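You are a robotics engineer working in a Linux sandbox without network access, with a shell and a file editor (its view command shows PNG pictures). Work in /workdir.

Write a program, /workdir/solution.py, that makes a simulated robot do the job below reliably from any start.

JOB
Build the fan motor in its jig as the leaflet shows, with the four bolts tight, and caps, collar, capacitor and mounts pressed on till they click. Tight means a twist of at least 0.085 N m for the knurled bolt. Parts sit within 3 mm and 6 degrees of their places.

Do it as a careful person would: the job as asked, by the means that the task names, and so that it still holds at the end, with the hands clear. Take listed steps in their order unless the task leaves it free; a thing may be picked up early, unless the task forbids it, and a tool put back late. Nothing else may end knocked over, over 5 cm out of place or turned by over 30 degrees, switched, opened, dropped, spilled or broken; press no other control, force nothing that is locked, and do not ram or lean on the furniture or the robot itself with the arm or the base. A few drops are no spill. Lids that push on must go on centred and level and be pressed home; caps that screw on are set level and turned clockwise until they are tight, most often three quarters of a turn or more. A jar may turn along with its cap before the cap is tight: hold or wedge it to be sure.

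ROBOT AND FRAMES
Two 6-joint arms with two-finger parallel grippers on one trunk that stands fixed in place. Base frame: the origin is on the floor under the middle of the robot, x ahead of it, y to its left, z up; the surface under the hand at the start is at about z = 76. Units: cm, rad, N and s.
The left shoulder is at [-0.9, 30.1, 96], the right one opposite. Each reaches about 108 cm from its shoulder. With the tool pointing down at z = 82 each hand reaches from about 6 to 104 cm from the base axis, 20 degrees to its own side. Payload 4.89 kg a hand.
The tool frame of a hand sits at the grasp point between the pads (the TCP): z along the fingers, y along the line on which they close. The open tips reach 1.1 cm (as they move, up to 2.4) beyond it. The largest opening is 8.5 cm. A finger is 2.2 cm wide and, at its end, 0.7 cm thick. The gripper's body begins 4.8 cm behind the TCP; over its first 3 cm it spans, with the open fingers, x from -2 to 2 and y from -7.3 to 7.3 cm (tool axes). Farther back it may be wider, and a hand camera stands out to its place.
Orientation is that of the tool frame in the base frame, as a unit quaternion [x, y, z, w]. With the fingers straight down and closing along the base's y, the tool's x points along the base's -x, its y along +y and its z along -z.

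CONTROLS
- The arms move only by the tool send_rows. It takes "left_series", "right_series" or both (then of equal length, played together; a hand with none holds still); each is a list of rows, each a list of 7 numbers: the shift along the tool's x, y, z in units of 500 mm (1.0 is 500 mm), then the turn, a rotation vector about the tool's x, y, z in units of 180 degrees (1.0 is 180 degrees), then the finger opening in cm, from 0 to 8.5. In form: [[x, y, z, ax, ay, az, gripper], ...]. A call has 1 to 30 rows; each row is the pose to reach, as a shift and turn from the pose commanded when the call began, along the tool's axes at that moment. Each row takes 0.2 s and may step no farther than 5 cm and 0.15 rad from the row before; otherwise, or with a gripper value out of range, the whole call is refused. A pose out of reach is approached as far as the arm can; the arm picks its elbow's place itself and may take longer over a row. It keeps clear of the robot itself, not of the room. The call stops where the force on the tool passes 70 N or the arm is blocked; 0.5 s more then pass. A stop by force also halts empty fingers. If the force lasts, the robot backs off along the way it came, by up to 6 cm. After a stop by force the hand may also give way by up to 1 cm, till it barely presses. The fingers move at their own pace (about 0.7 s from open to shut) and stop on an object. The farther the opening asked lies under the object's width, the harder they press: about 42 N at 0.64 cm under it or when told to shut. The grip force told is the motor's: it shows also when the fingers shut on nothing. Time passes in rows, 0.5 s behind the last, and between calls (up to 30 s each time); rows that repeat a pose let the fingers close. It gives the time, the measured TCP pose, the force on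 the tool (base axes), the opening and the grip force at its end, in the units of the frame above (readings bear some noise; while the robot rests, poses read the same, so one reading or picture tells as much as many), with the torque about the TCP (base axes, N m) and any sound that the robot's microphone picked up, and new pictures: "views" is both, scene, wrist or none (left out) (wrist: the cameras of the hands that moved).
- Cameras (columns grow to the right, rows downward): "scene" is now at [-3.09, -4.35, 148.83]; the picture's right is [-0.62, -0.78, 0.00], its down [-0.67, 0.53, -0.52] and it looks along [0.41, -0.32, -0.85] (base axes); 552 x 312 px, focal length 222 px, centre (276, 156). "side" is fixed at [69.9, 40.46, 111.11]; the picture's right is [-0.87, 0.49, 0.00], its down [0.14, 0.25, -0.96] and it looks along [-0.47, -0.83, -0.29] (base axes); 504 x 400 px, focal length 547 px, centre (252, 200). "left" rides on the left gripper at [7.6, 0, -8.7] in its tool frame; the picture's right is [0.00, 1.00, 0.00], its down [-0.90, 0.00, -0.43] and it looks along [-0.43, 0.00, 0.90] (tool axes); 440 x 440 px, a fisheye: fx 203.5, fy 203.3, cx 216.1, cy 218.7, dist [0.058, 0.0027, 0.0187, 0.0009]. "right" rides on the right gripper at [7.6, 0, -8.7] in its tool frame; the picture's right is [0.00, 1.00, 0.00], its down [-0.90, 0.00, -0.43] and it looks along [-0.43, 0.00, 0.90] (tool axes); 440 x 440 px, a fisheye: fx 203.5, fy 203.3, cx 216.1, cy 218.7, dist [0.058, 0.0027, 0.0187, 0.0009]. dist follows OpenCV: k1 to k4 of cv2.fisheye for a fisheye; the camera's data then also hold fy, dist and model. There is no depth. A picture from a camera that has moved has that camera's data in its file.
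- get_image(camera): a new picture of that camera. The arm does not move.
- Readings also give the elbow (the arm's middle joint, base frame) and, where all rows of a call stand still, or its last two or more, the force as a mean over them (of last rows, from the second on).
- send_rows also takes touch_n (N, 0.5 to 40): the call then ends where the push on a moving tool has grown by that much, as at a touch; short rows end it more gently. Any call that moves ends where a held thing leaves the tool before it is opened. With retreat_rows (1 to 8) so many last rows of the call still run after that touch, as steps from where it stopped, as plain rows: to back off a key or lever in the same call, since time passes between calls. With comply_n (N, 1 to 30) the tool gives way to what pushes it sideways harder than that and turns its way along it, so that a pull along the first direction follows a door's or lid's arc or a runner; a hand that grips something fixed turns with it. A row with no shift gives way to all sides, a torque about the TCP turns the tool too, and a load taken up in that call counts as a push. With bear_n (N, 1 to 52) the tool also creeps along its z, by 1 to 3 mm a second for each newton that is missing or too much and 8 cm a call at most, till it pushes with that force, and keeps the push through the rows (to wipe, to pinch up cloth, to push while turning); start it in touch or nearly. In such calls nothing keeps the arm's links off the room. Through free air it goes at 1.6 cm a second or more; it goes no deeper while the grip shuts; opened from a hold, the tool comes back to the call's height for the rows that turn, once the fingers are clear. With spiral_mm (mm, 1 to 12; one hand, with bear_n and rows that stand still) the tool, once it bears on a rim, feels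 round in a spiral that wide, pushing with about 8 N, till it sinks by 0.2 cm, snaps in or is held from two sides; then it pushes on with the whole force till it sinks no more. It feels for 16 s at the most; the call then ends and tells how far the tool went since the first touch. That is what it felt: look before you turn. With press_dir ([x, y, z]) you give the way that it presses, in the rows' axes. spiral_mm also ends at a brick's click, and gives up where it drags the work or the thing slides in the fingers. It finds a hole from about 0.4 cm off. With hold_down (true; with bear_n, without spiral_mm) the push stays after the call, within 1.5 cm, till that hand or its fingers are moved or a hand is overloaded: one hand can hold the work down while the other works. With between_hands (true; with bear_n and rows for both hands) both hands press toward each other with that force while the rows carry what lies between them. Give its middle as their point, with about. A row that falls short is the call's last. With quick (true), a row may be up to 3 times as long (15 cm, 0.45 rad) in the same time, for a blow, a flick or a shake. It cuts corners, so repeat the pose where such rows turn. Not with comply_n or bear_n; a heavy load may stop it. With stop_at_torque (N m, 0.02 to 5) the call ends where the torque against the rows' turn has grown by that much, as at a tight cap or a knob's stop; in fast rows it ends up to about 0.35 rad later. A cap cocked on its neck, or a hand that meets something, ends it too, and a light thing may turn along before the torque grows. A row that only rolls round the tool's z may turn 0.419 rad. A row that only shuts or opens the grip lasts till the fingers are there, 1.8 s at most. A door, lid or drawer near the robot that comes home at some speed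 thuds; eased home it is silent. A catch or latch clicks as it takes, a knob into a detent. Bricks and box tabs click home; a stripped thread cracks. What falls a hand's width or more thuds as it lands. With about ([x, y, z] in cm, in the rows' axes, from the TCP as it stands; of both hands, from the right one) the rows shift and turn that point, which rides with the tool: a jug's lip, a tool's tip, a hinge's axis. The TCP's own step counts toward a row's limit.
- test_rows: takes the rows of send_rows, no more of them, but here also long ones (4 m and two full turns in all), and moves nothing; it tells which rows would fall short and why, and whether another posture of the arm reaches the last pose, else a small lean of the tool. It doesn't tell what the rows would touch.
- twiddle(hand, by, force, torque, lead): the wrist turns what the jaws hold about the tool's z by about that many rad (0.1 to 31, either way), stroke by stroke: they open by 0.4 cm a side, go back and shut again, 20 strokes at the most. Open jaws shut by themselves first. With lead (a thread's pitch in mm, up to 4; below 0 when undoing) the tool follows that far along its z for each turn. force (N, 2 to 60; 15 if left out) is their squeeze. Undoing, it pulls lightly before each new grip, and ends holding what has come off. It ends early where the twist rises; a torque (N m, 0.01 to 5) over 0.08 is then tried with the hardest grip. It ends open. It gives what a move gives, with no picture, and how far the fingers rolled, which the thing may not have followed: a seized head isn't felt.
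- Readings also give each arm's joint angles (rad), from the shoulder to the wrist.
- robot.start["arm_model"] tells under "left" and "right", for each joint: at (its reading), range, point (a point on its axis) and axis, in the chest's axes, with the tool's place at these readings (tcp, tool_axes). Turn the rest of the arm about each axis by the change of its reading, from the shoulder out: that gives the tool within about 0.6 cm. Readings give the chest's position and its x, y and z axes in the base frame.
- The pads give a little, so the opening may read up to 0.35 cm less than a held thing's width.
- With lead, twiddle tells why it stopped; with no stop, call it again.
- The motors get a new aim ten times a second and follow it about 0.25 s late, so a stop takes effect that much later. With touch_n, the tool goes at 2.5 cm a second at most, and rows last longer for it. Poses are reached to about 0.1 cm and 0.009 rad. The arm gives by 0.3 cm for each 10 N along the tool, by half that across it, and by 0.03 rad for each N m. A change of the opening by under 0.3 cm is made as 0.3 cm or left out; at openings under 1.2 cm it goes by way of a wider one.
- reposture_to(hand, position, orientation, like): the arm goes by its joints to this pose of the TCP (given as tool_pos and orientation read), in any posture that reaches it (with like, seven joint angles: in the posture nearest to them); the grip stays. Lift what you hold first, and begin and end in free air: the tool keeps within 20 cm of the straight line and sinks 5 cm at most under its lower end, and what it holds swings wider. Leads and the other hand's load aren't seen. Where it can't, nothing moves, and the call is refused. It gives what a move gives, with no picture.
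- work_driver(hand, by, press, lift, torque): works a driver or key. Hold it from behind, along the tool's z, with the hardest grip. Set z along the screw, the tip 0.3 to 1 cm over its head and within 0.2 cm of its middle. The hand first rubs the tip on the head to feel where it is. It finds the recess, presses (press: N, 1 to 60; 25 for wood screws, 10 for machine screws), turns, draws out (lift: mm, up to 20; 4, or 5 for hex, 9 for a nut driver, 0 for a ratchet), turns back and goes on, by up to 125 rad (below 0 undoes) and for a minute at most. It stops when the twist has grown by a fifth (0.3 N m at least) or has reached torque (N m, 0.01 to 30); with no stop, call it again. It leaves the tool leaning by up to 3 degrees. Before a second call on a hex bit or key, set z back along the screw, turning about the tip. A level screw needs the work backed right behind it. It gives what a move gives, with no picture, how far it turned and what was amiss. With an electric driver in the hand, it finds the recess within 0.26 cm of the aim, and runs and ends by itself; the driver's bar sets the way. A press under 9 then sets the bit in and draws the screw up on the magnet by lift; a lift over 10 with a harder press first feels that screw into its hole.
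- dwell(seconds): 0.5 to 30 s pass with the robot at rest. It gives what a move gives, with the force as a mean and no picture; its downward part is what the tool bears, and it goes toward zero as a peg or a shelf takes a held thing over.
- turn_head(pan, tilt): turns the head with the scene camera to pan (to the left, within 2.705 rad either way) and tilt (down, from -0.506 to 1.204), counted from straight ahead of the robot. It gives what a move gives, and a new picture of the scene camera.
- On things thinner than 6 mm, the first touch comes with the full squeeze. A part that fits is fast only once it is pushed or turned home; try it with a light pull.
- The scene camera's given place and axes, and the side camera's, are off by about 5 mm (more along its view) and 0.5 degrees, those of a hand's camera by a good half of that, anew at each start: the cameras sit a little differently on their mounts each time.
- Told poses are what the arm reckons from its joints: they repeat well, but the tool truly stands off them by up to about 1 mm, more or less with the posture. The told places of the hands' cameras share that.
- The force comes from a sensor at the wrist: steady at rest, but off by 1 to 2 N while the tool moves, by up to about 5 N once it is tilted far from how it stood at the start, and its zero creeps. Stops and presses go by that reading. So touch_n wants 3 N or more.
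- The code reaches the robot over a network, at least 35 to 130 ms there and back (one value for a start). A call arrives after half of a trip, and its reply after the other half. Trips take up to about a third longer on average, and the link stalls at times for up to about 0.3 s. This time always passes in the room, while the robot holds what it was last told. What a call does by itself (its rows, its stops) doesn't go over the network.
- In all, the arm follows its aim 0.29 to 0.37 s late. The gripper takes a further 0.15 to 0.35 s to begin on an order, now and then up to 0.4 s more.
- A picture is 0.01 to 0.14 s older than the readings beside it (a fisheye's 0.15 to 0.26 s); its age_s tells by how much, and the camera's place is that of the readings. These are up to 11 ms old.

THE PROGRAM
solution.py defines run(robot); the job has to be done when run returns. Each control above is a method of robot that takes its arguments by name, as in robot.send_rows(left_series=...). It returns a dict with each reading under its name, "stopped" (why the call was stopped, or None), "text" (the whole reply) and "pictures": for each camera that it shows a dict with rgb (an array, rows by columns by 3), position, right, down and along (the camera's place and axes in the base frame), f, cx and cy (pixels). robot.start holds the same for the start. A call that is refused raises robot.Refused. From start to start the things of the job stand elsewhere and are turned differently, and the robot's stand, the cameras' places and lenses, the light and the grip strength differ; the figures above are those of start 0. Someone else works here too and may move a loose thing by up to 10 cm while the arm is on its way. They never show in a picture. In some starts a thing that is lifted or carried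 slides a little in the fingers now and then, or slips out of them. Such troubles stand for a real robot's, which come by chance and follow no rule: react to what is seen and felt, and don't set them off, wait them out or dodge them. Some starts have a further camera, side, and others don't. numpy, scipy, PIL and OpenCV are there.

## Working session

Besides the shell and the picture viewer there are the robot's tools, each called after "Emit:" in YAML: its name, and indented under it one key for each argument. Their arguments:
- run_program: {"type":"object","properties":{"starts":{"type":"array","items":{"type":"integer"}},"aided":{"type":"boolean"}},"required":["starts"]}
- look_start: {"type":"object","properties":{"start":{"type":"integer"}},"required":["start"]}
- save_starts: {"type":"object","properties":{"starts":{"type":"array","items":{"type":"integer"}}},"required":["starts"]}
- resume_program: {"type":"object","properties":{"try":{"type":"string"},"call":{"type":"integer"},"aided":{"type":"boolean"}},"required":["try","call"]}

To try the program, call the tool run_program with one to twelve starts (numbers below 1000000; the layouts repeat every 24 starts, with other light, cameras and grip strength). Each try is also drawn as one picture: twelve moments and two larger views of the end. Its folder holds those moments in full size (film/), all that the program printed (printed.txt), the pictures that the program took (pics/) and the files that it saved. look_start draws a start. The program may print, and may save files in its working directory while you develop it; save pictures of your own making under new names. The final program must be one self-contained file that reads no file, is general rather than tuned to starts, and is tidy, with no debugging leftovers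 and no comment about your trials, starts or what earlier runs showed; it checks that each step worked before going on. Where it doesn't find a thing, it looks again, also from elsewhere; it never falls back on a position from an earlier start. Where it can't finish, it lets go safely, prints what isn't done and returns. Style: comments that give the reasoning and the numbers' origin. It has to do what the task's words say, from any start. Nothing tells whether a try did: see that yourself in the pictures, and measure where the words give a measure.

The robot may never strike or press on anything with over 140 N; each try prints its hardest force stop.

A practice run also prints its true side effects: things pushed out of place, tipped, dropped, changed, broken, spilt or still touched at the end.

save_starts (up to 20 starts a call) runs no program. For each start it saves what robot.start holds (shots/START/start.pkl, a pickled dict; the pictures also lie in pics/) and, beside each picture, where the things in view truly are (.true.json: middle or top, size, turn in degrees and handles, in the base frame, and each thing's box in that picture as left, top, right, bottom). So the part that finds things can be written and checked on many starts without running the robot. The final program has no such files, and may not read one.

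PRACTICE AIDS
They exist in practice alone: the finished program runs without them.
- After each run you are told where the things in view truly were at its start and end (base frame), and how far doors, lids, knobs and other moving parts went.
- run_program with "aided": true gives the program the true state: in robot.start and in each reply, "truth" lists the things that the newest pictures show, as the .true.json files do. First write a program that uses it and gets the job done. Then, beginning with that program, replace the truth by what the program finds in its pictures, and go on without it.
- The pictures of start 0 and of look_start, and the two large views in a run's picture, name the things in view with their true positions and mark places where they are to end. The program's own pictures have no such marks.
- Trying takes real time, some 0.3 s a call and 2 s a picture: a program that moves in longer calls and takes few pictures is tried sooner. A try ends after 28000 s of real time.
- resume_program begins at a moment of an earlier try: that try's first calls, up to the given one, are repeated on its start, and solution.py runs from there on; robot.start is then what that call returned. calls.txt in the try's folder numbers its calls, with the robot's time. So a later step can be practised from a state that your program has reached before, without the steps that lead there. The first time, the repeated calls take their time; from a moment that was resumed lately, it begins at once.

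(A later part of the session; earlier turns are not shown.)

```bash
cd /workdir && ls && wc -l src/* && cat src/10_base.py src/20_arm.py
```

```text
pics
py
runs
shots
solution.py
src
start0
tmp
tools
  169 src/10_base.py
  287 src/20_arm.py
  109 src/30_view.py
  132 src/40_outline.py
  274 src/45_parts.py
   69 src/50_look.py
   99 src/55_seats.py
  204 src/60_plan.py
  149 src/70_bench.py
  301 src/80_job.py
 1793 total
"""Builds the fan motor in its jig, in the order of the leaflet.

Lengths are in cm, angles in rad, forces in N. Unless said otherwise, places are in the bench
frame: the origin is on the board's top under the motor's axis, x points to the back of the bench
(towards the capacitor's cup), y to the left along the board, z up. The sizes of the parts and of
the bench's fixtures were measured in hand-camera pictures and by touch. Where the bench stands and
where the parts lie is found anew in the pictures of each run.
"""
import functools
from dataclasses import dataclass

import cv2
import numpy as np
from scipy.optimize import least_squares
from scipy.spatial.transform import Rotation

X, Y, UP = np.eye(3)
DOWNWARD = np.diag([-1.0, 1.0, -1.0])  # tool axes with the fingers straight down


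class Trouble(Exception):
    """A step did not go as planned; looking again and repeating it may help."""


# --------------------------------------------------------------------------------------------------
# Geometry
# --------------------------------------------------------------------------------------------------

def length(v):
    return np.sqrt(np.sum(np.square(v), axis=-1))


def unit(v):
    return v / (length(v)[..., None] + 1e-12)


def turn(axis, angle=1.0):
    """Rotation matrices about the axes by the angles (both may be arrays)."""
    vector = np.asarray(axis, float) * np.asarray(angle, float)[..., None]
    return Rotation.from_rotvec(vector.reshape(-1, 3)).as_matrix().reshape(vector.shape + (3,))


def rotation_vector(matrix):
    return Rotation.from_matrix(matrix).as_rotvec()


def tilt_to(axis):
    """The shortest rotations that bring UP onto the unit axes."""
    hinge = unit(np.cross(UP, axis) + 1e-7 * X)
    return turn(hinge, np.arccos(np.clip(axis[..., 2], -1, 1)))


def heading(angle):
    angle = np.asarray(angle, float)
    return np.stack([np.cos(angle), np.sin(angle), 0 * angle], -1)


def grid(*values):
    """All combinations of the values, one in each row."""
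    return np.stack(np.meshgrid(*values, indexing='ij'), -1).reshape(-1, len(values)).astype(float)


class Solid:
    """A box, or a cylinder along its own z, that the hands keep clear of."""

    def __init__(self, centre, half, axes=np.eye(3), is_round=False):
        self.centre, self.half = np.array(centre, float), np.array(half, float)
        self.axes, self.is_round = axes, is_round

    def placed(self, centre, axes):
        return Solid(centre + axes @ self.centre, self.half, axes @ self.axes, self.is_round)

    def distance(self, points):
        """Signed distance from the surface, below zero inside."""
        local = np.abs((points - self.centre) @ self.axes)
        if self.is_round:
            over = [np.hypot(local[..., 0], local[..., 1]) - self.half[0],
                    local[..., 2] - self.half[2]]
        else:
            over = [local[..., i] - self.half[i] for i in range(3)]
        outside = np.sqrt(sum(np.maximum(o, 0) ** 2 for o in over))
        return outside + np.minimum(np.maximum.reduce(over), 0)

    def corners(self):
        if self.is_round:
            rim = heading(np.arange(12) * np.pi / 6)
            local = np.vstack([rim - UP, rim + UP])
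        else:
            local = grid((-1, 0, 1), (-1, 0, 1), (-1, 1))
        return self.centre + (local * self.half) @ self.axes.T


def box(xs, ys, zs):
    limits = np.array([xs, ys, zs], float)
    return Solid(limits.mean(1), np.ptp(limits, axis=1) / 2)


def post(x, y, radius, z0, z1):
    return Solid((x, y, (z0 + z1) / 2), (radius, radius, (z1 - z0) / 2), is_round=True)


def gaps(points, radii, solids, enough=3.0):
    """For each row of balls, the least gap to any of the solids, capped at enough."""
    least = np.full(len(points), enough)
    middle = points.mean(1)
    spread = (length(points - middle[:, None]) + radii).max(1)
    # Bounding spheres rule most of the solids out at once.
    apart = (length(middle[:, None] - [solid.centre for solid in solids]) - spread[:, None]
             - length([solid.half for solid in solids]))
    for index in np.flatnonzero((apart < enough).any(0)):
        near = solids[index].distance(middle) - spread < least
        if near.any():
            gap = solids[index].distance(points[near]) - radii
            least[near] = np.minimum(least[near], gap.min(1))
    return least


# --------------------------------------------------------------------------------------------------
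# The bench
# --------------------------------------------------------------------------------------------------

TABLE_Z = -1.2                 # the board is 1.2 thick
ROUGH_BOARD_Z = 76 - TABLE_Z   # base frame, from the stated height of the bench; then felt
BOARD = box((-18.5, 9.5), (-29, 29), (-9, 0))
TABLE = box((-20.5, 65), (-85, 48), (-30, TABLE_Z))
RACK = box((-9.7, 6.7), (-26.5, -24.5), (-1, 4.7))
STAND = box((0.5, 3.5), (23.5, 26.5), (-1, 3.25))   # the block with a hole for the rotor
SOCKET = box((10.8, 19.2), (32.7, 46.2), (-2, 2.1))
SWITCH = box((12.3, 17.7), (33.2, 37.2), (-2, 4.2))  # with a margin: it must not be pressed
JIG = ([box((-4.4, 4.4), (-4.4, 4.4), (-1, 2.0)), box((-1.2, 1.2), (-6.6, 6.6), (-1, 2.0)),
        box((4, 7.4), (-1.3, 1.3), (-1, 2.0))]   # with the rear bracket's plate, ears and arm
       + [box((3.4, 4.4), (side * 1.2, side * 4.4), (-1, 2.5)).placed(0, turn(UP, angle))
          for side in (-1, 1) for angle in np.arange(4) * np.pi / 2])

BOLT_HOLES = grid((-2.45, 2.45), (-2.45, 2.45))
STUDS = grid((0,), (-5.35, 5.35))
CUP = (5.8, 0)
BOSS_TOP, POST_TOP, CUP_TOP, EAR_TOP, STUD_TOP = 2.6, 4.2, 3.2, 2.0, 2.9
REAR_BRACKET = ([post(0, 0, 1.65, 1, BOSS_TOP), post(*CUP, 1.55, 1, CUP_TOP)]
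                + [post(x, y, 0.3, 1, STUD_TOP) for x, y in STUDS]
                + [post(x, y, 0.6, 1, POST_TOP) for x, y in BOLT_HOLES]
                # Two guide tabs at each corner centre the stator.
                + [box((3.15, 3.45), (side * 1.9, side * 3.0), (1, 4.8)).placed(0, turn(UP, angle))
                   for side in (-1, 1) for angle in np.arange(4) * np.pi / 2])

RACK_HOLES = grid((-8.25, -3.75, 0.75, 5.25), (-25.5,))
FELT_PEGS = grid((-8.5,), (12.5, 18.5))
WASHER_PEGS = grid((-12,), (5.5,))
PEG_SHOULDER = 0.8
PEGS = ([post(x, y, 0.95, -1, 1.3) for x, y in FELT_PEGS]
        + [post(x, y, 0.7, -1, 1.2) for x, y in WASHER_PEGS])

# The leaflet leans back by 30 degrees; its easel fills the space behind it.
LEAFLET = Solid((-0.3, -53.5, 10.0), (5.2, 21.8, 16.3), turn(UP, -0.26) @ turn(Y, 0.524))
CLUTTER = [LEAFLET, SOCKET, SWITCH,
           box((22, 42), (1, 20), (-2, 3)),       # tray of knobs
           box((16, 60), (-80, -25), (-2, 10)),   # rag and fan guard
           box((34, 60), (-25, 50), (-2, 19)),    # fan column
           box((16, 60), (50, 75), (-20, 32))]    # fan foot
FIXTURES = [BOARD, TABLE, RACK, STAND] + JIG + REAR_BRACKET + PEGS + CLUTTER


def ground(points, solids):
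    """Height of the highest of the upright solids at each point's x and y."""
    heights = np.full(points.shape[:-1], TABLE_Z)
    for solid in solids:
        inside = solid.distance(points * [1, 1, 0] + solid.centre * UP) < 0
        heights[inside] = np.maximum(heights[inside], solid.centre[2] + solid.half[2])
    return heights
# --------------------------------------------------------------------------------------------------
# The arms and grippers
# --------------------------------------------------------------------------------------------------

# Link lengths as robot.start["arm_model"] gives them; the left arm mirrors the right one.
SHOULDER = np.array([6.0, -42.0, 96.0])
SIDE_OFFSET, WRIST_LINK, TOOL_LENGTH = 13.4, 10.0, 24.2
STRETCH_MAX = 81.62   # shoulder to wrist: 42.5 + 39.2, less a little so that the elbow stays bent
STRETCH_MIN = 17.5    # at 15.6 the forearm meets the upper arm
ROLL_MAX = 2.95       # the last joint ends at 3.05
ROLL_STEP = 0.41      # a row that only rolls may turn by 0.419
TRUNK = [box((-6, 18), (-57, 57), (70, 81)),   # base frame: the beam and the arms' feet
         post(6, -42, 8.5, 78, 104), post(6, 42, 8.5, 78, 104)]
GIVE = 0.032          # cm for each N along the tool

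CAMERA_PLACE = np.array([7.6, 0.0, -8.7])   # tool frame
WIDE_OPEN = 8.5
PAD_HALF_WIDTH, PAD_LENGTH = 1.1, 3.75


def tip_depth(opening):
    """How far the fingertips reach beyond the TCP: they swing on links 5.75 long."""
    return np.sqrt(5.75 ** 2 - (opening / 2 - 0.55) ** 2) - 3.3


def gripper_pieces(opening):
    """The gripper as convex pieces, each a cloud of ball centres (tool frame) with one radius."""
    inner, tip = opening / 2, tip_depth(opening)

    def slab(half_width, start, end, spacing):
        across = np.linspace(-half_width, half_width, int(2 * half_width / spacing) + 2)
        along = np.linspace(start, end, int(length(np.subtract(end, start)) / spacing) + 2)
        return np.array([(x, y, z) for x in across for y, z in along])

    finger = [(np.vstack([slab(1.0, (inner + 0.1, tip - 0.1), (inner + 0.1, tip - 3.6), 0.7),
                          slab(1.0, (inner + 0.63, tip - 0.1), (inner + 0.63, tip - 3.6), 0.55)]),
               0.1),
              (slab(0.3, (inner + 0.4, tip - 1.5), (inner + 1.0, tip - 3.3), 0.6), 0.4),
              (slab(0.8, (inner + 0.8, tip - 4.3), (inner + 2.55, tip - 5.1), 0.8), 0.65),
              (slab(1.4, (inner + 0.75, tip - 4.45), (1.35, -7.7), 1.0), 0.6),
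              (slab(0.7, (inner + 2.45, tip - 5.4), (5.6 + 0.15 * inner, -6.2 - 0.5 * inner), 1.0),
               0.85)]
    pieces = [(points * [1, side, 1], radius) for points, radius in finger for side in (-1, 1)]
    return pieces + [(grid((-2.2, 0, 2.2), (-2.8, 0, 2.8), (-8.1, -11)), 1.7)]


@functools.cache
def gripper_balls(opening):
    """Centres and radii of balls that cover the gripper, its mount and its camera."""
    pieces = gripper_pieces(opening) + [
        (grid((0,), (0,), (-14, -18)), 5.2), (grid((0,), (0,), (-TOOL_LENGTH,)), 7.0),
        (np.array([CAMERA_PLACE + (0.5, 0, -1.0), (6, 0, -12)]), 2.6)]
    return (np.vstack([points for points, _ in pieces]),
            np.concatenate([np.full(len(points), radius) for points, radius in pieces]))


class Hand:
    """One arm with its gripper and camera. A pose is a TCP position and a matrix of tool axes."""

    def __init__(self, robot, name):
        self.robot, self.name = robot, name
        self.mirror = np.array([1.0, 1.0 if name == 'right' else -1.0, 1.0])
        self.reply = robot.start
        self.sounds = []
        # Each arm is off by its own millimetre, so each keeps its own idea of the bench frame.
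        self.origin, self.axes = np.zeros(3), np.eye(3)
        self.camera_error = np.zeros(6)   # shift and turn of the camera on its mount
        self.balance = np.float32(1)      # the camera's colour gains
        self.aim = self.base_pose()       # the commanded pose, from which rows are counted
        self.asked_opening = WIDE_OPEN
        self.held = None                  # the part in the fingers, in the tool frame

    # Readings

    def reading(self, key):
        return np.array(self.reply[f'{self.name}_{key}'], float)

    def base_pose(self):
        return self.reading('tool_pos'), Rotation.from_quat(self.reading('orientation')).as_matrix()

    def to_base(self, position, axes):
        return position @ self.axes.T + self.origin, self.axes @ axes

    def to_bench(self, position, axes):
        return (position - self.origin) @ self.axes, self.axes.T @ axes

    def pose(self):
        return self.to_bench(*self.base_pose())

    def aimed_pose(self):
        return self.to_bench(*self.aim)

    def opening(self):
        return float(np.clip(self.reading('grip_width'), 0, WIDE_OPEN))

    def tips(self):
        """The point between the fingertips."""
        position, axes = self.pose()
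        return position + axes[:, 2] * tip_depth(self.opening())

    def force(self):
        mean = self.reply.get(f'{self.name}_mean force')
        return (self.reading('force') if mean is None else np.array(mean)) @ self.axes

    # Kinematics

    def outward(self, position):
        """The level direction from this arm's shoulder to the position."""
        shoulder = (SHOULDER * self.mirror - self.origin) @ self.axes
        return unit((position - shoulder) * [1, 1, 0])

    def posture(self, position, axes):
        """Shoulder pan, the wrist's distance and height in the arm's plane, pitch, swing, roll."""
        position, axes = self.to_base(position, axes)
        axes = axes * np.outer(self.mirror, self.mirror)
        wrist = position * self.mirror - TOOL_LENGTH * axes[..., 2] - SHOULDER
        radius = np.maximum(length(wrist[..., :2]), SIDE_OFFSET)
        pan = np.arctan2(wrist[..., 1], wrist[..., 0]) - np.arcsin(SIDE_OFFSET / radius)
        rest = turn(UP, -pan) @ axes @ DOWNWARD
        pitch = np.arctan2(rest[..., 0, 2], rest[..., 2, 2])
        return np.stack([pan, np.sqrt(radius ** 2 - SIDE_OFFSET ** 2) - WRIST_LINK * np.cos(pitch),
                         wrist[..., 2] + WRIST_LINK * np.sin(pitch), pitch,
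                         -np.arcsin(np.clip(rest[..., 1, 2], -1, 1)),
                         np.arctan2(rest[..., 1, 0], rest[..., 1, 1])], -1)

    def pose_of(self, posture):
        pan, out, up, pitch, swing, roll = np.moveaxis(posture, -1, 0)
        axes = turn(UP, pan) @ turn(Y, pitch) @ turn(X, swing) @ turn(UP, roll) @ DOWNWARD
        wrist = (heading(pan) * (out + WRIST_LINK * np.cos(pitch))[..., None]
                 + heading(pan + np.pi / 2) * SIDE_OFFSET
                 + UP * (up - WRIST_LINK * np.sin(pitch))[..., None])
        position = (SHOULDER + wrist + TOOL_LENGTH * axes[..., 2]) * self.mirror
        return self.to_bench(position, axes * np.outer(self.mirror, self.mirror))

    def reaches(self, position, axes, spare=0.0):
        _, out, up, pitch, swing, roll = np.moveaxis(self.posture(position, axes), -1, 0)
        stretch = np.hypot(out, up)
        # The limits on pitch and swing keep the wrist well away from its singular posture.
        return ((stretch < STRETCH_MAX - spare) & (stretch > STRETCH_MIN + spare) & (out > 11)
                & (np.abs(roll) < ROLL_MAX) & (np.abs(swing) < 1.1) & (np.abs(pitch) < 1.4))

    def clearance(self, positions, axes, opening, solids, load=(), enough=3.0):
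        """For each pose, the least gap between the solids and the hand, its wrist and its load."""
        solids = solids + [s.placed(-self.origin @ self.axes, self.axes.T) for s in TRUNK]
        axes = np.broadcast_to(axes, (len(positions), 3, 3))
        centres, radii = gripper_balls(opening)
        pads = radii < 0.5
        groups = [(centres[pads], radii[pads]), (centres[~pads], radii[~pads])]
        groups += [(solid.corners(), 0.0) for solid in load]
        found = [gaps(positions[:, None] + points @ axes.transpose(0, 2, 1), sizes, solids, enough)
                 for points, sizes in groups]
        # The wrist's two housings (radius 6) stand beside the tool, at the forearm's end.
        pan, out, up = self.posture(positions, axes)[:, :3].T
        joint = SHOULDER + heading(pan) * out[:, None] + UP * up[:, None]
        housings = np.stack([joint, joint + SIDE_OFFSET * heading(pan + np.pi / 2)], 1)
        found.append(gaps((housings * self.mirror - self.origin) @ self.axes, 8.0, solids, enough))
        return np.min(found, axis=0)

    # Motion

    def call(self, control, **arguments):
        """Uses a control. Returns why it stopped, or an empty text."""
        try:
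            self.reply = getattr(self.robot, control)(**arguments)
        except self.robot.Refused as refusal:
            raise Trouble(f'{control} was refused: {refusal}') from refusal
        if 'heard' in self.reply:
            self.sounds.append(str(self.reply['heard']))
        return self.reply['stopped'] or ('out of reach' * ('out of reach' in self.reply['text']))

    def send(self, positions, axes, rest=0, openings=None, **options):
        """Goes through the poses, a row each, and rests. Returns whether a touch ended the move."""
        axes = np.broadcast_to(axes, (len(positions), 3, 3))
        openings = openings or [self.asked_opening] * len(positions)
        self.asked_opening = openings[-1]
        poses = [(*self.to_base(p, a), o) for p, a, o in zip(positions, axes, openings)]
        poses += poses[-1:] * rest
        while poses:
            chunk, (start, start_axes) = poses[:30], self.aim
            rows = [np.r_[(p - start) @ start_axes / 50, rotation_vector(start_axes.T @ a) / np.pi,
                          opening].tolist() for p, a, opening in chunk]
            stop = self.call('send_rows', **{f'{self.name}_series': rows}, **options)
            position, measured_axes = self.base_pose()
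            if stop:
                self.aim = position, measured_axes
                if 'as was asked' in stop or 'the amount asked' in stop:
                    return True
                if self.held or 'left the tool' not in stop:
                    raise Trouble(stop)
                # Fingertips that come off a part which they only pressed count as losing it.
                poses = poses[1 + np.argmin([length(p - position) for p, _, _ in chunk]):]
                continue
            self.aim, poses = chunk[-1][:2], poses[30:]
            if length(self.force()) < 2.5:
                # In free air the readings scatter round the commanded pose; leaning on them a
                # little keeps the reckoning from drifting.
                error = rotation_vector(measured_axes @ self.aim[1].T)
                self.aim = (self.aim[0] + 0.4 * (position - self.aim[0]),
                            turn(error, 0.4) @ self.aim[1])
        return False

    def line(self, position, axes=None, step=3.0, rest=0, touch=None):
        """A straight move. With touch it ends at that force and returns whether it did."""
        start, start_axes = self.aimed_pose()
        twist = rotation_vector((start_axes if axes is None else axes) @ start_axes.T)
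        count = int(max(length(position - start) / step, length(twist) / 0.13)) + 1
        shares = np.arange(1, count + 1) / count
        return self.send(start + np.outer(shares, position - start),
                         turn(twist, shares) @ start_axes, rest,
                         **({'touch_n': touch} if touch else {}))

    def shift(self, by, **options):
        return self.line(self.aimed_pose()[0] + by, **options)

    def grip(self, opening):
        """Sets the fingers and returns the opening that they reach."""
        self.asked_opening = float(np.clip(opening, 0, WIDE_OPEN))
        self.shift(0.0, rest=1)
        return self.opening()

    def roll(self, angle, sink=0.0, **options):
        """Turns clockwise about the tool's axis. Returns whether a torque ended the turn."""
        position, axes = self.aimed_pose()
        shares = np.linspace(0, 1, int(angle / ROLL_STEP) + 2)[1:]
        return self.send(position - np.outer(shares, sink * UP), axes @ turn(UP, angle * shares),
                         **options)

    def roll_back(self, position, angle, opening, grip):
        """Lets go, turns back by the angle about the position and grips again."""
        axes = self.aimed_pose()[1]
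        angles = np.r_[np.linspace(0, angle, int(abs(angle) / ROLL_STEP) + 2), angle]
        self.send(np.tile(position, (len(angles), 1)), axes @ turn(UP, -angles),
                  openings=[opening] * (len(angles) - 1) + [grip])

    def bear(self, force, spiral_mm=None):
        """Pushes straight down, giving way sideways, or feeling round for the hole in a spiral."""
        manner = {'spiral_mm': spiral_mm} if spiral_mm else {'comply_n': 1}
        self.call('send_rows', **{f'{self.name}_series': [[0] * 6 + [self.asked_opening]] * 8},
                  bear_n=force, press_dir=(-self.aim[1][2]).tolist(), **manner)
        position, axes = self.base_pose()
        self.aim = position - GIVE * self.force()[2] * UP, axes

    def route(self, position, axes, height):
        """Poses that rise to the height, cross over and come down, all of them within reach."""
        start, start_axes = self.aimed_pose()
        shares = np.linspace(0, 1, 60)
        # Blending the postures keeps each joint within its range.
        postures = np.linspace(self.posture(start, start_axes), self.posture(position, axes), 60)
        way, way_axes = self.pose_of(postures)
        way[:, 2] = np.maximum(start[2] + shares * (position[2] - start[2]), height)
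        way = np.vstack([np.linspace(start, way[0], 30), way, np.linspace(way[-1], position, 30)])
        way_axes = np.concatenate([[start_axes] * 30, way_axes, [axes] * 30])
        postures = self.posture(way, way_axes)
        limits = [np.sqrt(np.maximum(stretch ** 2 - postures[:, 2] ** 2, 0))
                  for stretch in (STRETCH_MIN, STRETCH_MAX)]
        postures[:, 1] = np.clip(postures[:, 1], *limits)
        way, way_axes = self.pose_of(postures)
        # Resample evenly, in thirds of a row of at most 4 cm and 0.13 rad.
        twists = length(rotation_vector(way_axes[1:] @ way_axes[:-1].transpose(0, 2, 1)))
        rows = np.r_[0, np.cumsum(np.maximum(length(np.diff(way, axis=0)) / 4, twists / 0.13))]
        marks = np.linspace(0, rows[-1], 3 * (int(rows[-1]) + 1) + 1)
        return self.pose_of(np.stack([np.interp(marks, rows, c) for c in postures.T], -1))

    def travel(self, position, axes, solids):
        """Goes to a pose by the lowest route that keeps well clear of the solids."""
        lowest = min(position[2], self.aimed_pose()[0][2])
        load = self.held.solids() if self.held else ()
        opening = self.opening() if self.held else self.asked_opening
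        for wanted in (2.0, 0.7):
            for height in lowest + np.r_[0:12:2, 12:45:4]:
                way, way_axes = self.route(position, axes, height)
                gap = self.clearance(way, way_axes, opening, solids, load, wanted)
                # Near its ends a route cannot be freer than the ends themselves.
                needed = np.minimum(gap[0] + 0.3 * np.maximum(length(way - way[0]) - 5, 0),
                                    gap[-1] + 0.3 * np.maximum(length(way - way[-1]) - 5, 0))
                if np.all(gap > np.minimum(needed, wanted) - 0.25):
                    self.send(way[3::3], way_axes[3::3], rest=2)
                    return
        raise Trouble('no free route')

    def park(self, solids):
        """Folds the arm up high beside its own shoulder, out of the other arm's way."""
        self.travel(*self.to_bench(np.array([28.0, -68, 120]) * self.mirror, DOWNWARD), solids)

    def picture(self):
        data = self.robot.get_image(camera=self.name)['pictures'][self.name]
        return View(data, self, self.opening())
```

```bash
cd /workdir && cat src/30_view.py src/40_outline.py src/50_look.py
```

```text
# --------------------------------------------------------------------------------------------------
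# Pictures
# --------------------------------------------------------------------------------------------------

CAMERA_AXES = np.array([[0, 1, 0], [-0.9026, 0, -0.4305], [-0.4305, 0, 0.9026]])   # tool frame

# Colours once the board's wood is balanced to WOOD: red less green, green less blue and brightness
# (logarithms), then their spreads. Side faces mirror the wood, so some paints have two entries.
BLACK_LEVEL = 12
WOOD = np.float32([150, 126, 88])
PAINTS = {
    'black': [(-0.05, -0.04, -0.95, 0.04, 0.06, 0.4), (0.10, 0.20, -1.6, 0.08, 0.17, 0.28)],
    'brass': [(0.19, 0.94, -0.15, 0.04, 0.08, 0.5), (0.33, 1.15, -0.85, 0.05, 0.22, 0.3)],
    'bronze': [(0.31, 0.56, -0.3, 0.045, 0.1, 0.4), (0.46, 0.88, -0.9, 0.06, 0.2, 0.3)],
    'green': [(-0.6, 0.45, -0.7, 0.17, 0.1, 0.5)],
    'red': [(0.78, 0.15, -0.45, 0.12, 0.06, 0.4)],
    'copper': [(0.69, 0.58, -0.6, 0.11, 0.15, 0.4)],
    'cream': [(0.055, 0.17, 0.15, 0.03, 0.035, 0.4)],
    'white': [(0.03, 0.07, 0.35, 0.035, 0.05, 0.35), (0.08, 0.16, -0.25, 0.035, 0.05, 0.25)],
    'steel': [(0.0, 0.02, 0.15, 0.035, 0.045, 0.4)],
    'bench': [(0.17, 0.33, -0.1, 0.035, 0.045, 0.45), (0.17, 0.63, 0.05, 0.035, 0.08, 0.45),
              (0.25, 0.32, -0.4, 0.04, 0.06, 0.4), (0.35, 0.47, -1.1, 0.06, 0.09, 0.35)],
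}


def sample(image, pixels):
    """The image's values at the (column, row) pixels; zero outside it."""
    flat = np.ascontiguousarray(pixels, np.float32).reshape(-1, pixels.shape[-2], 2)
    values = cv2.remap(image, flat, None, cv2.INTER_LINEAR)
    return values.reshape(pixels.shape[:-1] + image.shape[2:])


class View:
    """A picture with its camera. Given a hand, it works in that hand's bench frame."""

    def __init__(self, data, hand=None, opening=WIDE_OPEN):
        self.data, self.opening = data, opening
        # Colours are compared as ratios; the offset tames the grain of dark places.
        self.rgb = np.asarray(data['rgb'], np.float32) + BLACK_LEVEL
        self.maps = {}
        if hand is None:
            self.mount(np.zeros(6), np.zeros(3), np.eye(3))
        else:
            self.mount(hand.camera_error, hand.origin, hand.axes)
            pixels = self.project(grid(np.arange(-17, 9), np.arange(-23, 29), (0,)))
            board = sample(self.rgb, pixels)[sample(self.free(), pixels) > 0.99]
            if len(board) > 100:
                hand.balance = WOOD / np.maximum(np.median(board, 0) - BLACK_LEVEL, 1)
            self.balance = hand.balance

    def mount(self, error, origin, axes):
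        """Places the camera, given its error on the mount and the bench frame."""
        told = np.array([self.data[key] for key in ('right', 'down', 'along')], float) @ axes
        told_position = (np.array(self.data['position'], float) - origin) @ axes
        self.position = told_position + error[:3] @ told
        self.axes = turn(error[3:]) @ told
        self.tool_axes = told.T @ CAMERA_AXES
        self.tool_position = told_position - self.tool_axes @ CAMERA_PLACE

    def project(self, points):
        local = (points - self.position) @ self.axes.T
        x, y, z = local[..., 0], local[..., 1], local[..., 2]
        if self.data.get('model') == 'fisheye':
            radius = np.sqrt(x * x + y * y) + 1e-9
            angle = np.arctan2(radius, z)
            k1, k2, k3, k4 = map(float, self.data['dist'])
            square = angle * angle
            scale = angle * (1 + square * (k1 + square * (k2 + square * (k3 + square * k4)))) / radius
        else:
            scale = 1 / np.maximum(z, 1e-3)
        fx, fy = float(self.data['f']), float(self.data.get('fy', self.data['f']))
        return np.stack([float(self.data['cx']) + fx * scale * x,
                         float(self.data['cy']) + fy * scale * y], -1)

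    def free(self):
        """1 where the picture shows the room, 0 on the hand's own gripper and outside the lens."""
        if 'free' not in self.maps:
            free = np.ones(self.rgb.shape[:2], np.uint8)
            if self.data.get('model') == 'fisheye':
                rows, columns = np.indices(free.shape)
                free[np.hypot(columns - self.data['cx'], rows - self.data['cy']) > 240] = 0
                bulge = unit(grid((-1, 0, 1), (-1, 0, 1), (-1, 0, 1)))
                for points, radius in gripper_pieces(self.opening):
                    skin = (points[:, None] + radius * bulge).reshape(-1, 3)
                    pixels = self.project(self.tool_position + skin @ self.tool_axes.T)
                    hull = cv2.convexHull(np.round(np.clip(pixels, -999, 999)).astype(np.int32))
                    cv2.fillConvexPoly(free, hull, 0)
            self.maps['free'] = free.astype(np.float32)
        return self.maps['free']

    def likelihood(self, paint):
        if 'tone' not in self.maps:
            red, green, blue = cv2.split(np.log((self.rgb - BLACK_LEVEL) * self.balance + BLACK_LEVEL))
            brightness = (red + green + blue) / 3 - np.log(WOOD + BLACK_LEVEL).mean()
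            self.maps['tone'] = red - green, green - blue, brightness
        misfits = [sum(((tone - entry[i]) / entry[3 + i]) ** 2
                       for i, tone in enumerate(self.maps['tone'])) for entry in PAINTS[paint]]
        return 1 / (1 + np.minimum.reduce(misfits) / 6) ** 3   # long tails, for blurred edges

    def likeness(self, paint):
        """For each pixel, from 0 to 1, how much more it looks like the paint than like the bench."""
        if 'bench' not in self.maps:
            self.maps['bench'] = self.likelihood('bench') + 0.02
        if paint not in self.maps:
            own = self.likelihood(paint)
            self.maps[paint] = own / (own + self.maps['bench'])
            if paint in ('brass', 'bronze', 'steel'):   # metal may mirror a lamp, and glare white
                self.maps[paint][self.rgb[..., 1] > 245 + BLACK_LEVEL] = 0.8
        return self.maps[paint]
# --------------------------------------------------------------------------------------------------
# Outlines
# --------------------------------------------------------------------------------------------------
# An outline is an array of samples along a thing's edges. Each sample is five vectors: its place,
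# the edge's direction, the way out of the thing, and the normals of the two faces that meet there.

RANDOM = np.random.default_rng(0)


def rim(radius, z, facing=1, at=(0, 0), hole=False):
    count = int(10 + 9 * radius)
    out = heading((np.arange(count) + 0.5) * 2 * np.pi / count)
    face = np.tile(facing * UP, (count, 1))
    return np.stack([(*at, z) + radius * out, np.cross(UP, out), face + (-out if hole else out),
                     face, face if hole else out], 1)


def edge(start, end, first, second, out=None, spacing=0.5):
    count = int(length(np.subtract(end, start)) / spacing) + 1
    along = np.subtract(end, start)
    out = np.add(first, second) if out is None else out
    return np.array([(start + along * (i + 0.5) / count, unit(along), out, first, second)
                     for i in range(count)], float)


def drum(radius, z0, z1, ends=(-1, 1)):
    """A cylinder seen from its +x side."""
    return np.vstack([edge((0, side * radius, z0), (0, side * radius, z1), X, -X, side * Y, 0.35)
                      for side in (-1, 1)]
                     + [rim(radius, z1 if end > 0 else z0, end) for end in ends])


def square(xs, ys, z, facing=1, spacing=0.5):
    corners = np.array([(xs[0], ys[0], z), (xs[1], ys[0], z), (xs[1], ys[1], z), (xs[0], ys[1], z)])
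    return np.vstack([edge(corners[i - 1], corners[i], facing * UP, side, spacing=spacing)
                      for i, side in enumerate((-X, -Y, X, Y))])


def trace(view, outline, origins, axes):
    """For each pose and sample: its pixel, the outward normal there, and how many faces show."""
    place, along, out, first, second = outline.astype(np.float32).transpose(1, 0, 2)
    sight = np.einsum('ni,nij->nj', view.position - origins, axes).astype(np.float32)[:, None] - place
    faces = (np.sum(sight * first, -1) > 0) * 1 + (np.sum(sight * second, -1) > 0)
    across = unit(np.cross(along, sight))
    across *= np.copysign(np.float32(0.05), np.sum(across * out, -1))[..., None]
    pixels, beside = (view.project(origins[:, None] + points @ axes.transpose(0, 2, 1))
                      for points in (place, place + across))
    return pixels, unit(beside - pixels), faces


def contrast(view, pixels, step):
    """From 0 to 1, how unlike the two sides are. Hue counts extra, as shadows hardly change it."""
    one, other = sample(view.rgb, pixels + step), sample(view.rgb, pixels - step)
    change = (one - other) / (one + other + 1)
    size = length(change + 1.5 * (change - change.mean(-1, keepdims=True)))
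    return size / (size + 0.15)


def climb(score, trials, spread, rounds=9):
    """Random search that narrows down round the best trials. Returns the best and its score."""
    for step in range(rounds):
        best = trials[np.argsort(-score(trials, 1 - step / rounds))[:8]]
        noise = RANDOM.standard_normal((12,) + best.shape) * spread * 0.72 ** step
        trials = np.vstack([best, *(best + noise)])
    scores = score(trials, 0.0)
    return trials[np.argsort(-scores)[:4]].mean(0), scores.max()


def landmarks():
    return np.vstack(
        [square((-18.5, 9.5), (-29, 29), 0, spacing=2.0), square((-17.6, -15.8), (-5, 5), 0),
         rim(1.65, BOSS_TOP), rim(0.8, BOSS_TOP, hole=True), rim(1.58, CUP_TOP, at=CUP)]
        + [rim(0.6, POST_TOP, at=at) for at in BOLT_HOLES]
        + [rim(0.21, POST_TOP, at=at, hole=True) for at in BOLT_HOLES]
        + [rim(1.25, PEG_SHOULDER + 0.6, at=at) for at in FELT_PEGS]
        + [rim(0.95, PEG_SHOULDER + 0.2, at=at) for at in WASHER_PEGS]
        + [edge((x, y * 3.5, EAR_TOP), (x, y * 6.4, EAR_TOP), UP, x * X, spacing=0.3)
           for x, y in grid((-1, 1), (-1, 1))]
        + [edge((-1, y * 6.4, EAR_TOP), (1, y * 6.4, EAR_TOP), UP, y * Y, spacing=0.3)
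           for y in (-1, 1)])


def bench_offset(view, spread, yaw_spread):
    """The shift and turn of the bench that fit one picture best, and how well they do."""
    marks = landmarks()[::2]

    def score(trials, coarseness):
        pixels, normals, faces = trace(view, marks, trials[:, :3], turn(UP, trials[:, 3]))
        seen = (faces > 0) * sample(view.free(), pixels)
        strength = contrast(view, pixels, (1 + 2 * coarseness) * normals)
        return np.sum(seen * (strength - 0.3), 1) / len(marks)

    spread = np.array([spread, spread, 0.3, yaw_spread])
    return climb(score, RANDOM.uniform(-1, 1, (1500, 4)) * spread, 0.15 * spread + (0, 0, 0.2, 0))


def adjust(hand, views, shifts, felt_height=None):
    """Fits the bench frame and the camera's error on its mount to the landmarks in the views.

    It starts from the bench's shift in each view, and returns the median misfit in pixels."""
    marks = landmarks()
    told_yaw = np.arctan2(hand.axes[1, 0], hand.axes[0, 0])
    values = np.r_[hand.camera_error, hand.origin, told_yaw]

    def misfit(values, matches):
        hand.camera_error, hand.origin, hand.axes = values[:6], values[6:9], turn(UP, values[9])
        errors = []
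        for view, (places, pixels, normals) in zip(views, matches):
            view.mount(hand.camera_error, hand.origin, hand.axes)
            errors.append(np.sum((view.project(places) - pixels) * normals, 1))
        return np.concatenate(errors)

    def residuals(values, matches, scale):
        errors = misfit(values, matches)
        known = [values[:3] / 0.15, values[3:6] / 0.002]   # the mount is off by 3 mm, 0.3 degrees
        if felt_height is not None:
            known.append([(values[8] - felt_height) / 0.003])
        return np.concatenate([errors / (1 + (errors / scale) ** 2) ** 0.4] + known)

    for reach in (3.0, 2.5, 2.0, 1.5, 1.5):
        offsets, matches = np.linspace(-reach, reach, 41), []
        for view, shift in zip(views, shifts):
            pixels, normals, faces = (a[0] for a in trace(view, marks, shift[None], np.eye(3)[None]))
            probes = pixels[:, None] + offsets[:, None] * normals[:, None]
            strength = contrast(view, probes, normals[:, None])
            peak = strength.argmax(1)
            good = ((faces > 0) & (sample(view.free(), probes).min(1) > 0.99)
                    & (strength.max(1) > 0.3) & (np.abs(offsets[peak]) < reach))
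            matches.append((marks[good, 0], probes[good, peak[good]], normals[good]))
        values = least_squares(residuals, values, args=(matches, reach / 3), x_scale='jac').x
        errors, shifts = misfit(values, matches), np.zeros((len(views), 3))
    return np.median(np.abs(errors))
# --------------------------------------------------------------------------------------------------
# Looking
# --------------------------------------------------------------------------------------------------

def attitudes(leans, spins=24):
    """Tool axes for all rolls, with the tool leaning by the angles to all sides."""
    rolled = turn(UP, np.arange(spins) * 2 * np.pi / spins) @ DOWNWARD
    return np.concatenate([turn(heading(side * np.pi / 4), lean) @ rolled
                           for lean in leans for side in range(8 if lean else 1)])


def effort(hand, positions, axes):
    """About how many seconds the hand needs to get to each pose."""
    position, now = hand.aimed_pose()
    swing = np.abs(hand.posture(positions, axes) - hand.posture(position, now))[:, 3:].max(1)
    return 0.2 * np.maximum(length(positions - position) / 4, swing / 0.13)


def viewpoint(hand, target, distance, solids, opening, earlier, size, lean=0.0, side=None):
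    """A pose that shows the target unhidden, from the side asked or unlike the earlier views."""
    axes = attitudes((0, 0.25, 0.5, 0.8))
    # The target is to appear a little above the picture's middle, clear of the fingertips.
    sights = axes @ unit(CAMERA_AXES[2] - 0.1 * CAMERA_AXES[1])
    for reach in distance + np.array([0, 3, 7, 12]):
        positions = target - reach * sights - axes @ CAMERA_PLACE
        cost = (0.06 * effort(hand, positions, axes)
                + np.abs(np.arccos(np.clip(-axes[:, 2, 2], -1, 1)) - lean)
                + 4 * np.maximum(sights[:, 2] + 0.7, 0))
        if side is not None:
            cost += 3 * length(sights + unit(side))
        for view in earlier:
            apart = np.arccos(np.clip(sights @ unit(target - view.position), -1, 1))
            cost += 4 * np.maximum(0.55 - apart, 0)
        rays = target - sights[:, None] * np.arange(size, reach, 0.7)[:, None]
        cost += 1.5 * np.maximum(0.6 * size - gaps(rays, 0.0, solids), 0)
        cost[~hand.reaches(positions, axes, spare=1.0)] = np.inf
        for chosen in np.array_split(np.argsort(cost)[:np.isfinite(cost).sum()], 8):
            if len(chosen):
                free = hand.clearance(positions[chosen], axes[chosen], opening, solids) > 1.5
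                if free.any():
                    return positions[chosen[free][0]], axes[chosen[free][0]]
    raise Trouble('no place to look from')


def rough_bench(views):
    """The bench frame to a centimetre or so, from the colours of board, bench top and floor."""
    steps = np.arange(-130, 131.0)
    # Green less blue, in logarithms: grey room, yellow bench top, wooden board.
    tones = np.array([0.05, 0.63, 0.31], np.float32)
    xs, ys = np.arange(-32, 23.0), np.arange(-31, 58.0)
    plan = grid(xs, ys, (TABLE_Z - 1,)).reshape(len(xs), len(ys), 3)
    pattern = np.eye(3, dtype=np.float32)[(TABLE.distance(plan) < 0) * 1 + (BOARD.distance(plan) < 0)]
    pattern *= np.float32([0.5, 1, 2])   # the board counts most: the rest is partly covered
    plane = grid(steps + 60, steps, (ROUGH_BOARD_Z - 0.5,)).reshape(len(steps), len(steps), 3)
    votes = 0
    for view in views:
        pixels = view.project(plane)
        colour = sample(np.log(view.rgb), pixels)
        likeness = np.exp(-(((colour[..., 1] - colour[..., 2])[..., None] - tones) / 0.13) ** 2)
        votes += likeness * sample(view.free(), pixels)[..., None]
    votes -= votes.mean(-1, keepdims=True)
    found = []
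    for yaw in np.radians(np.arange(-180, 180, 1.5)):
        cells = grid(steps, steps) @ turn(UP, yaw)[:2, :2].T + 130
        turned = sample(votes, cells[:, ::-1].reshape(len(steps), len(steps), 2))
        _, best, _, (column, row) = cv2.minMaxLoc(cv2.matchTemplate(turned, pattern, cv2.TM_CCORR))
        offset = np.array([steps[row] - xs[0], steps[column] - ys[0], 0])
        found.append((best / pattern.sum(), yaw, (60, 0, ROUGH_BOARD_Z) + turn(UP, yaw) @ offset))
    return max(found, key=lambda entry: entry[0])
```

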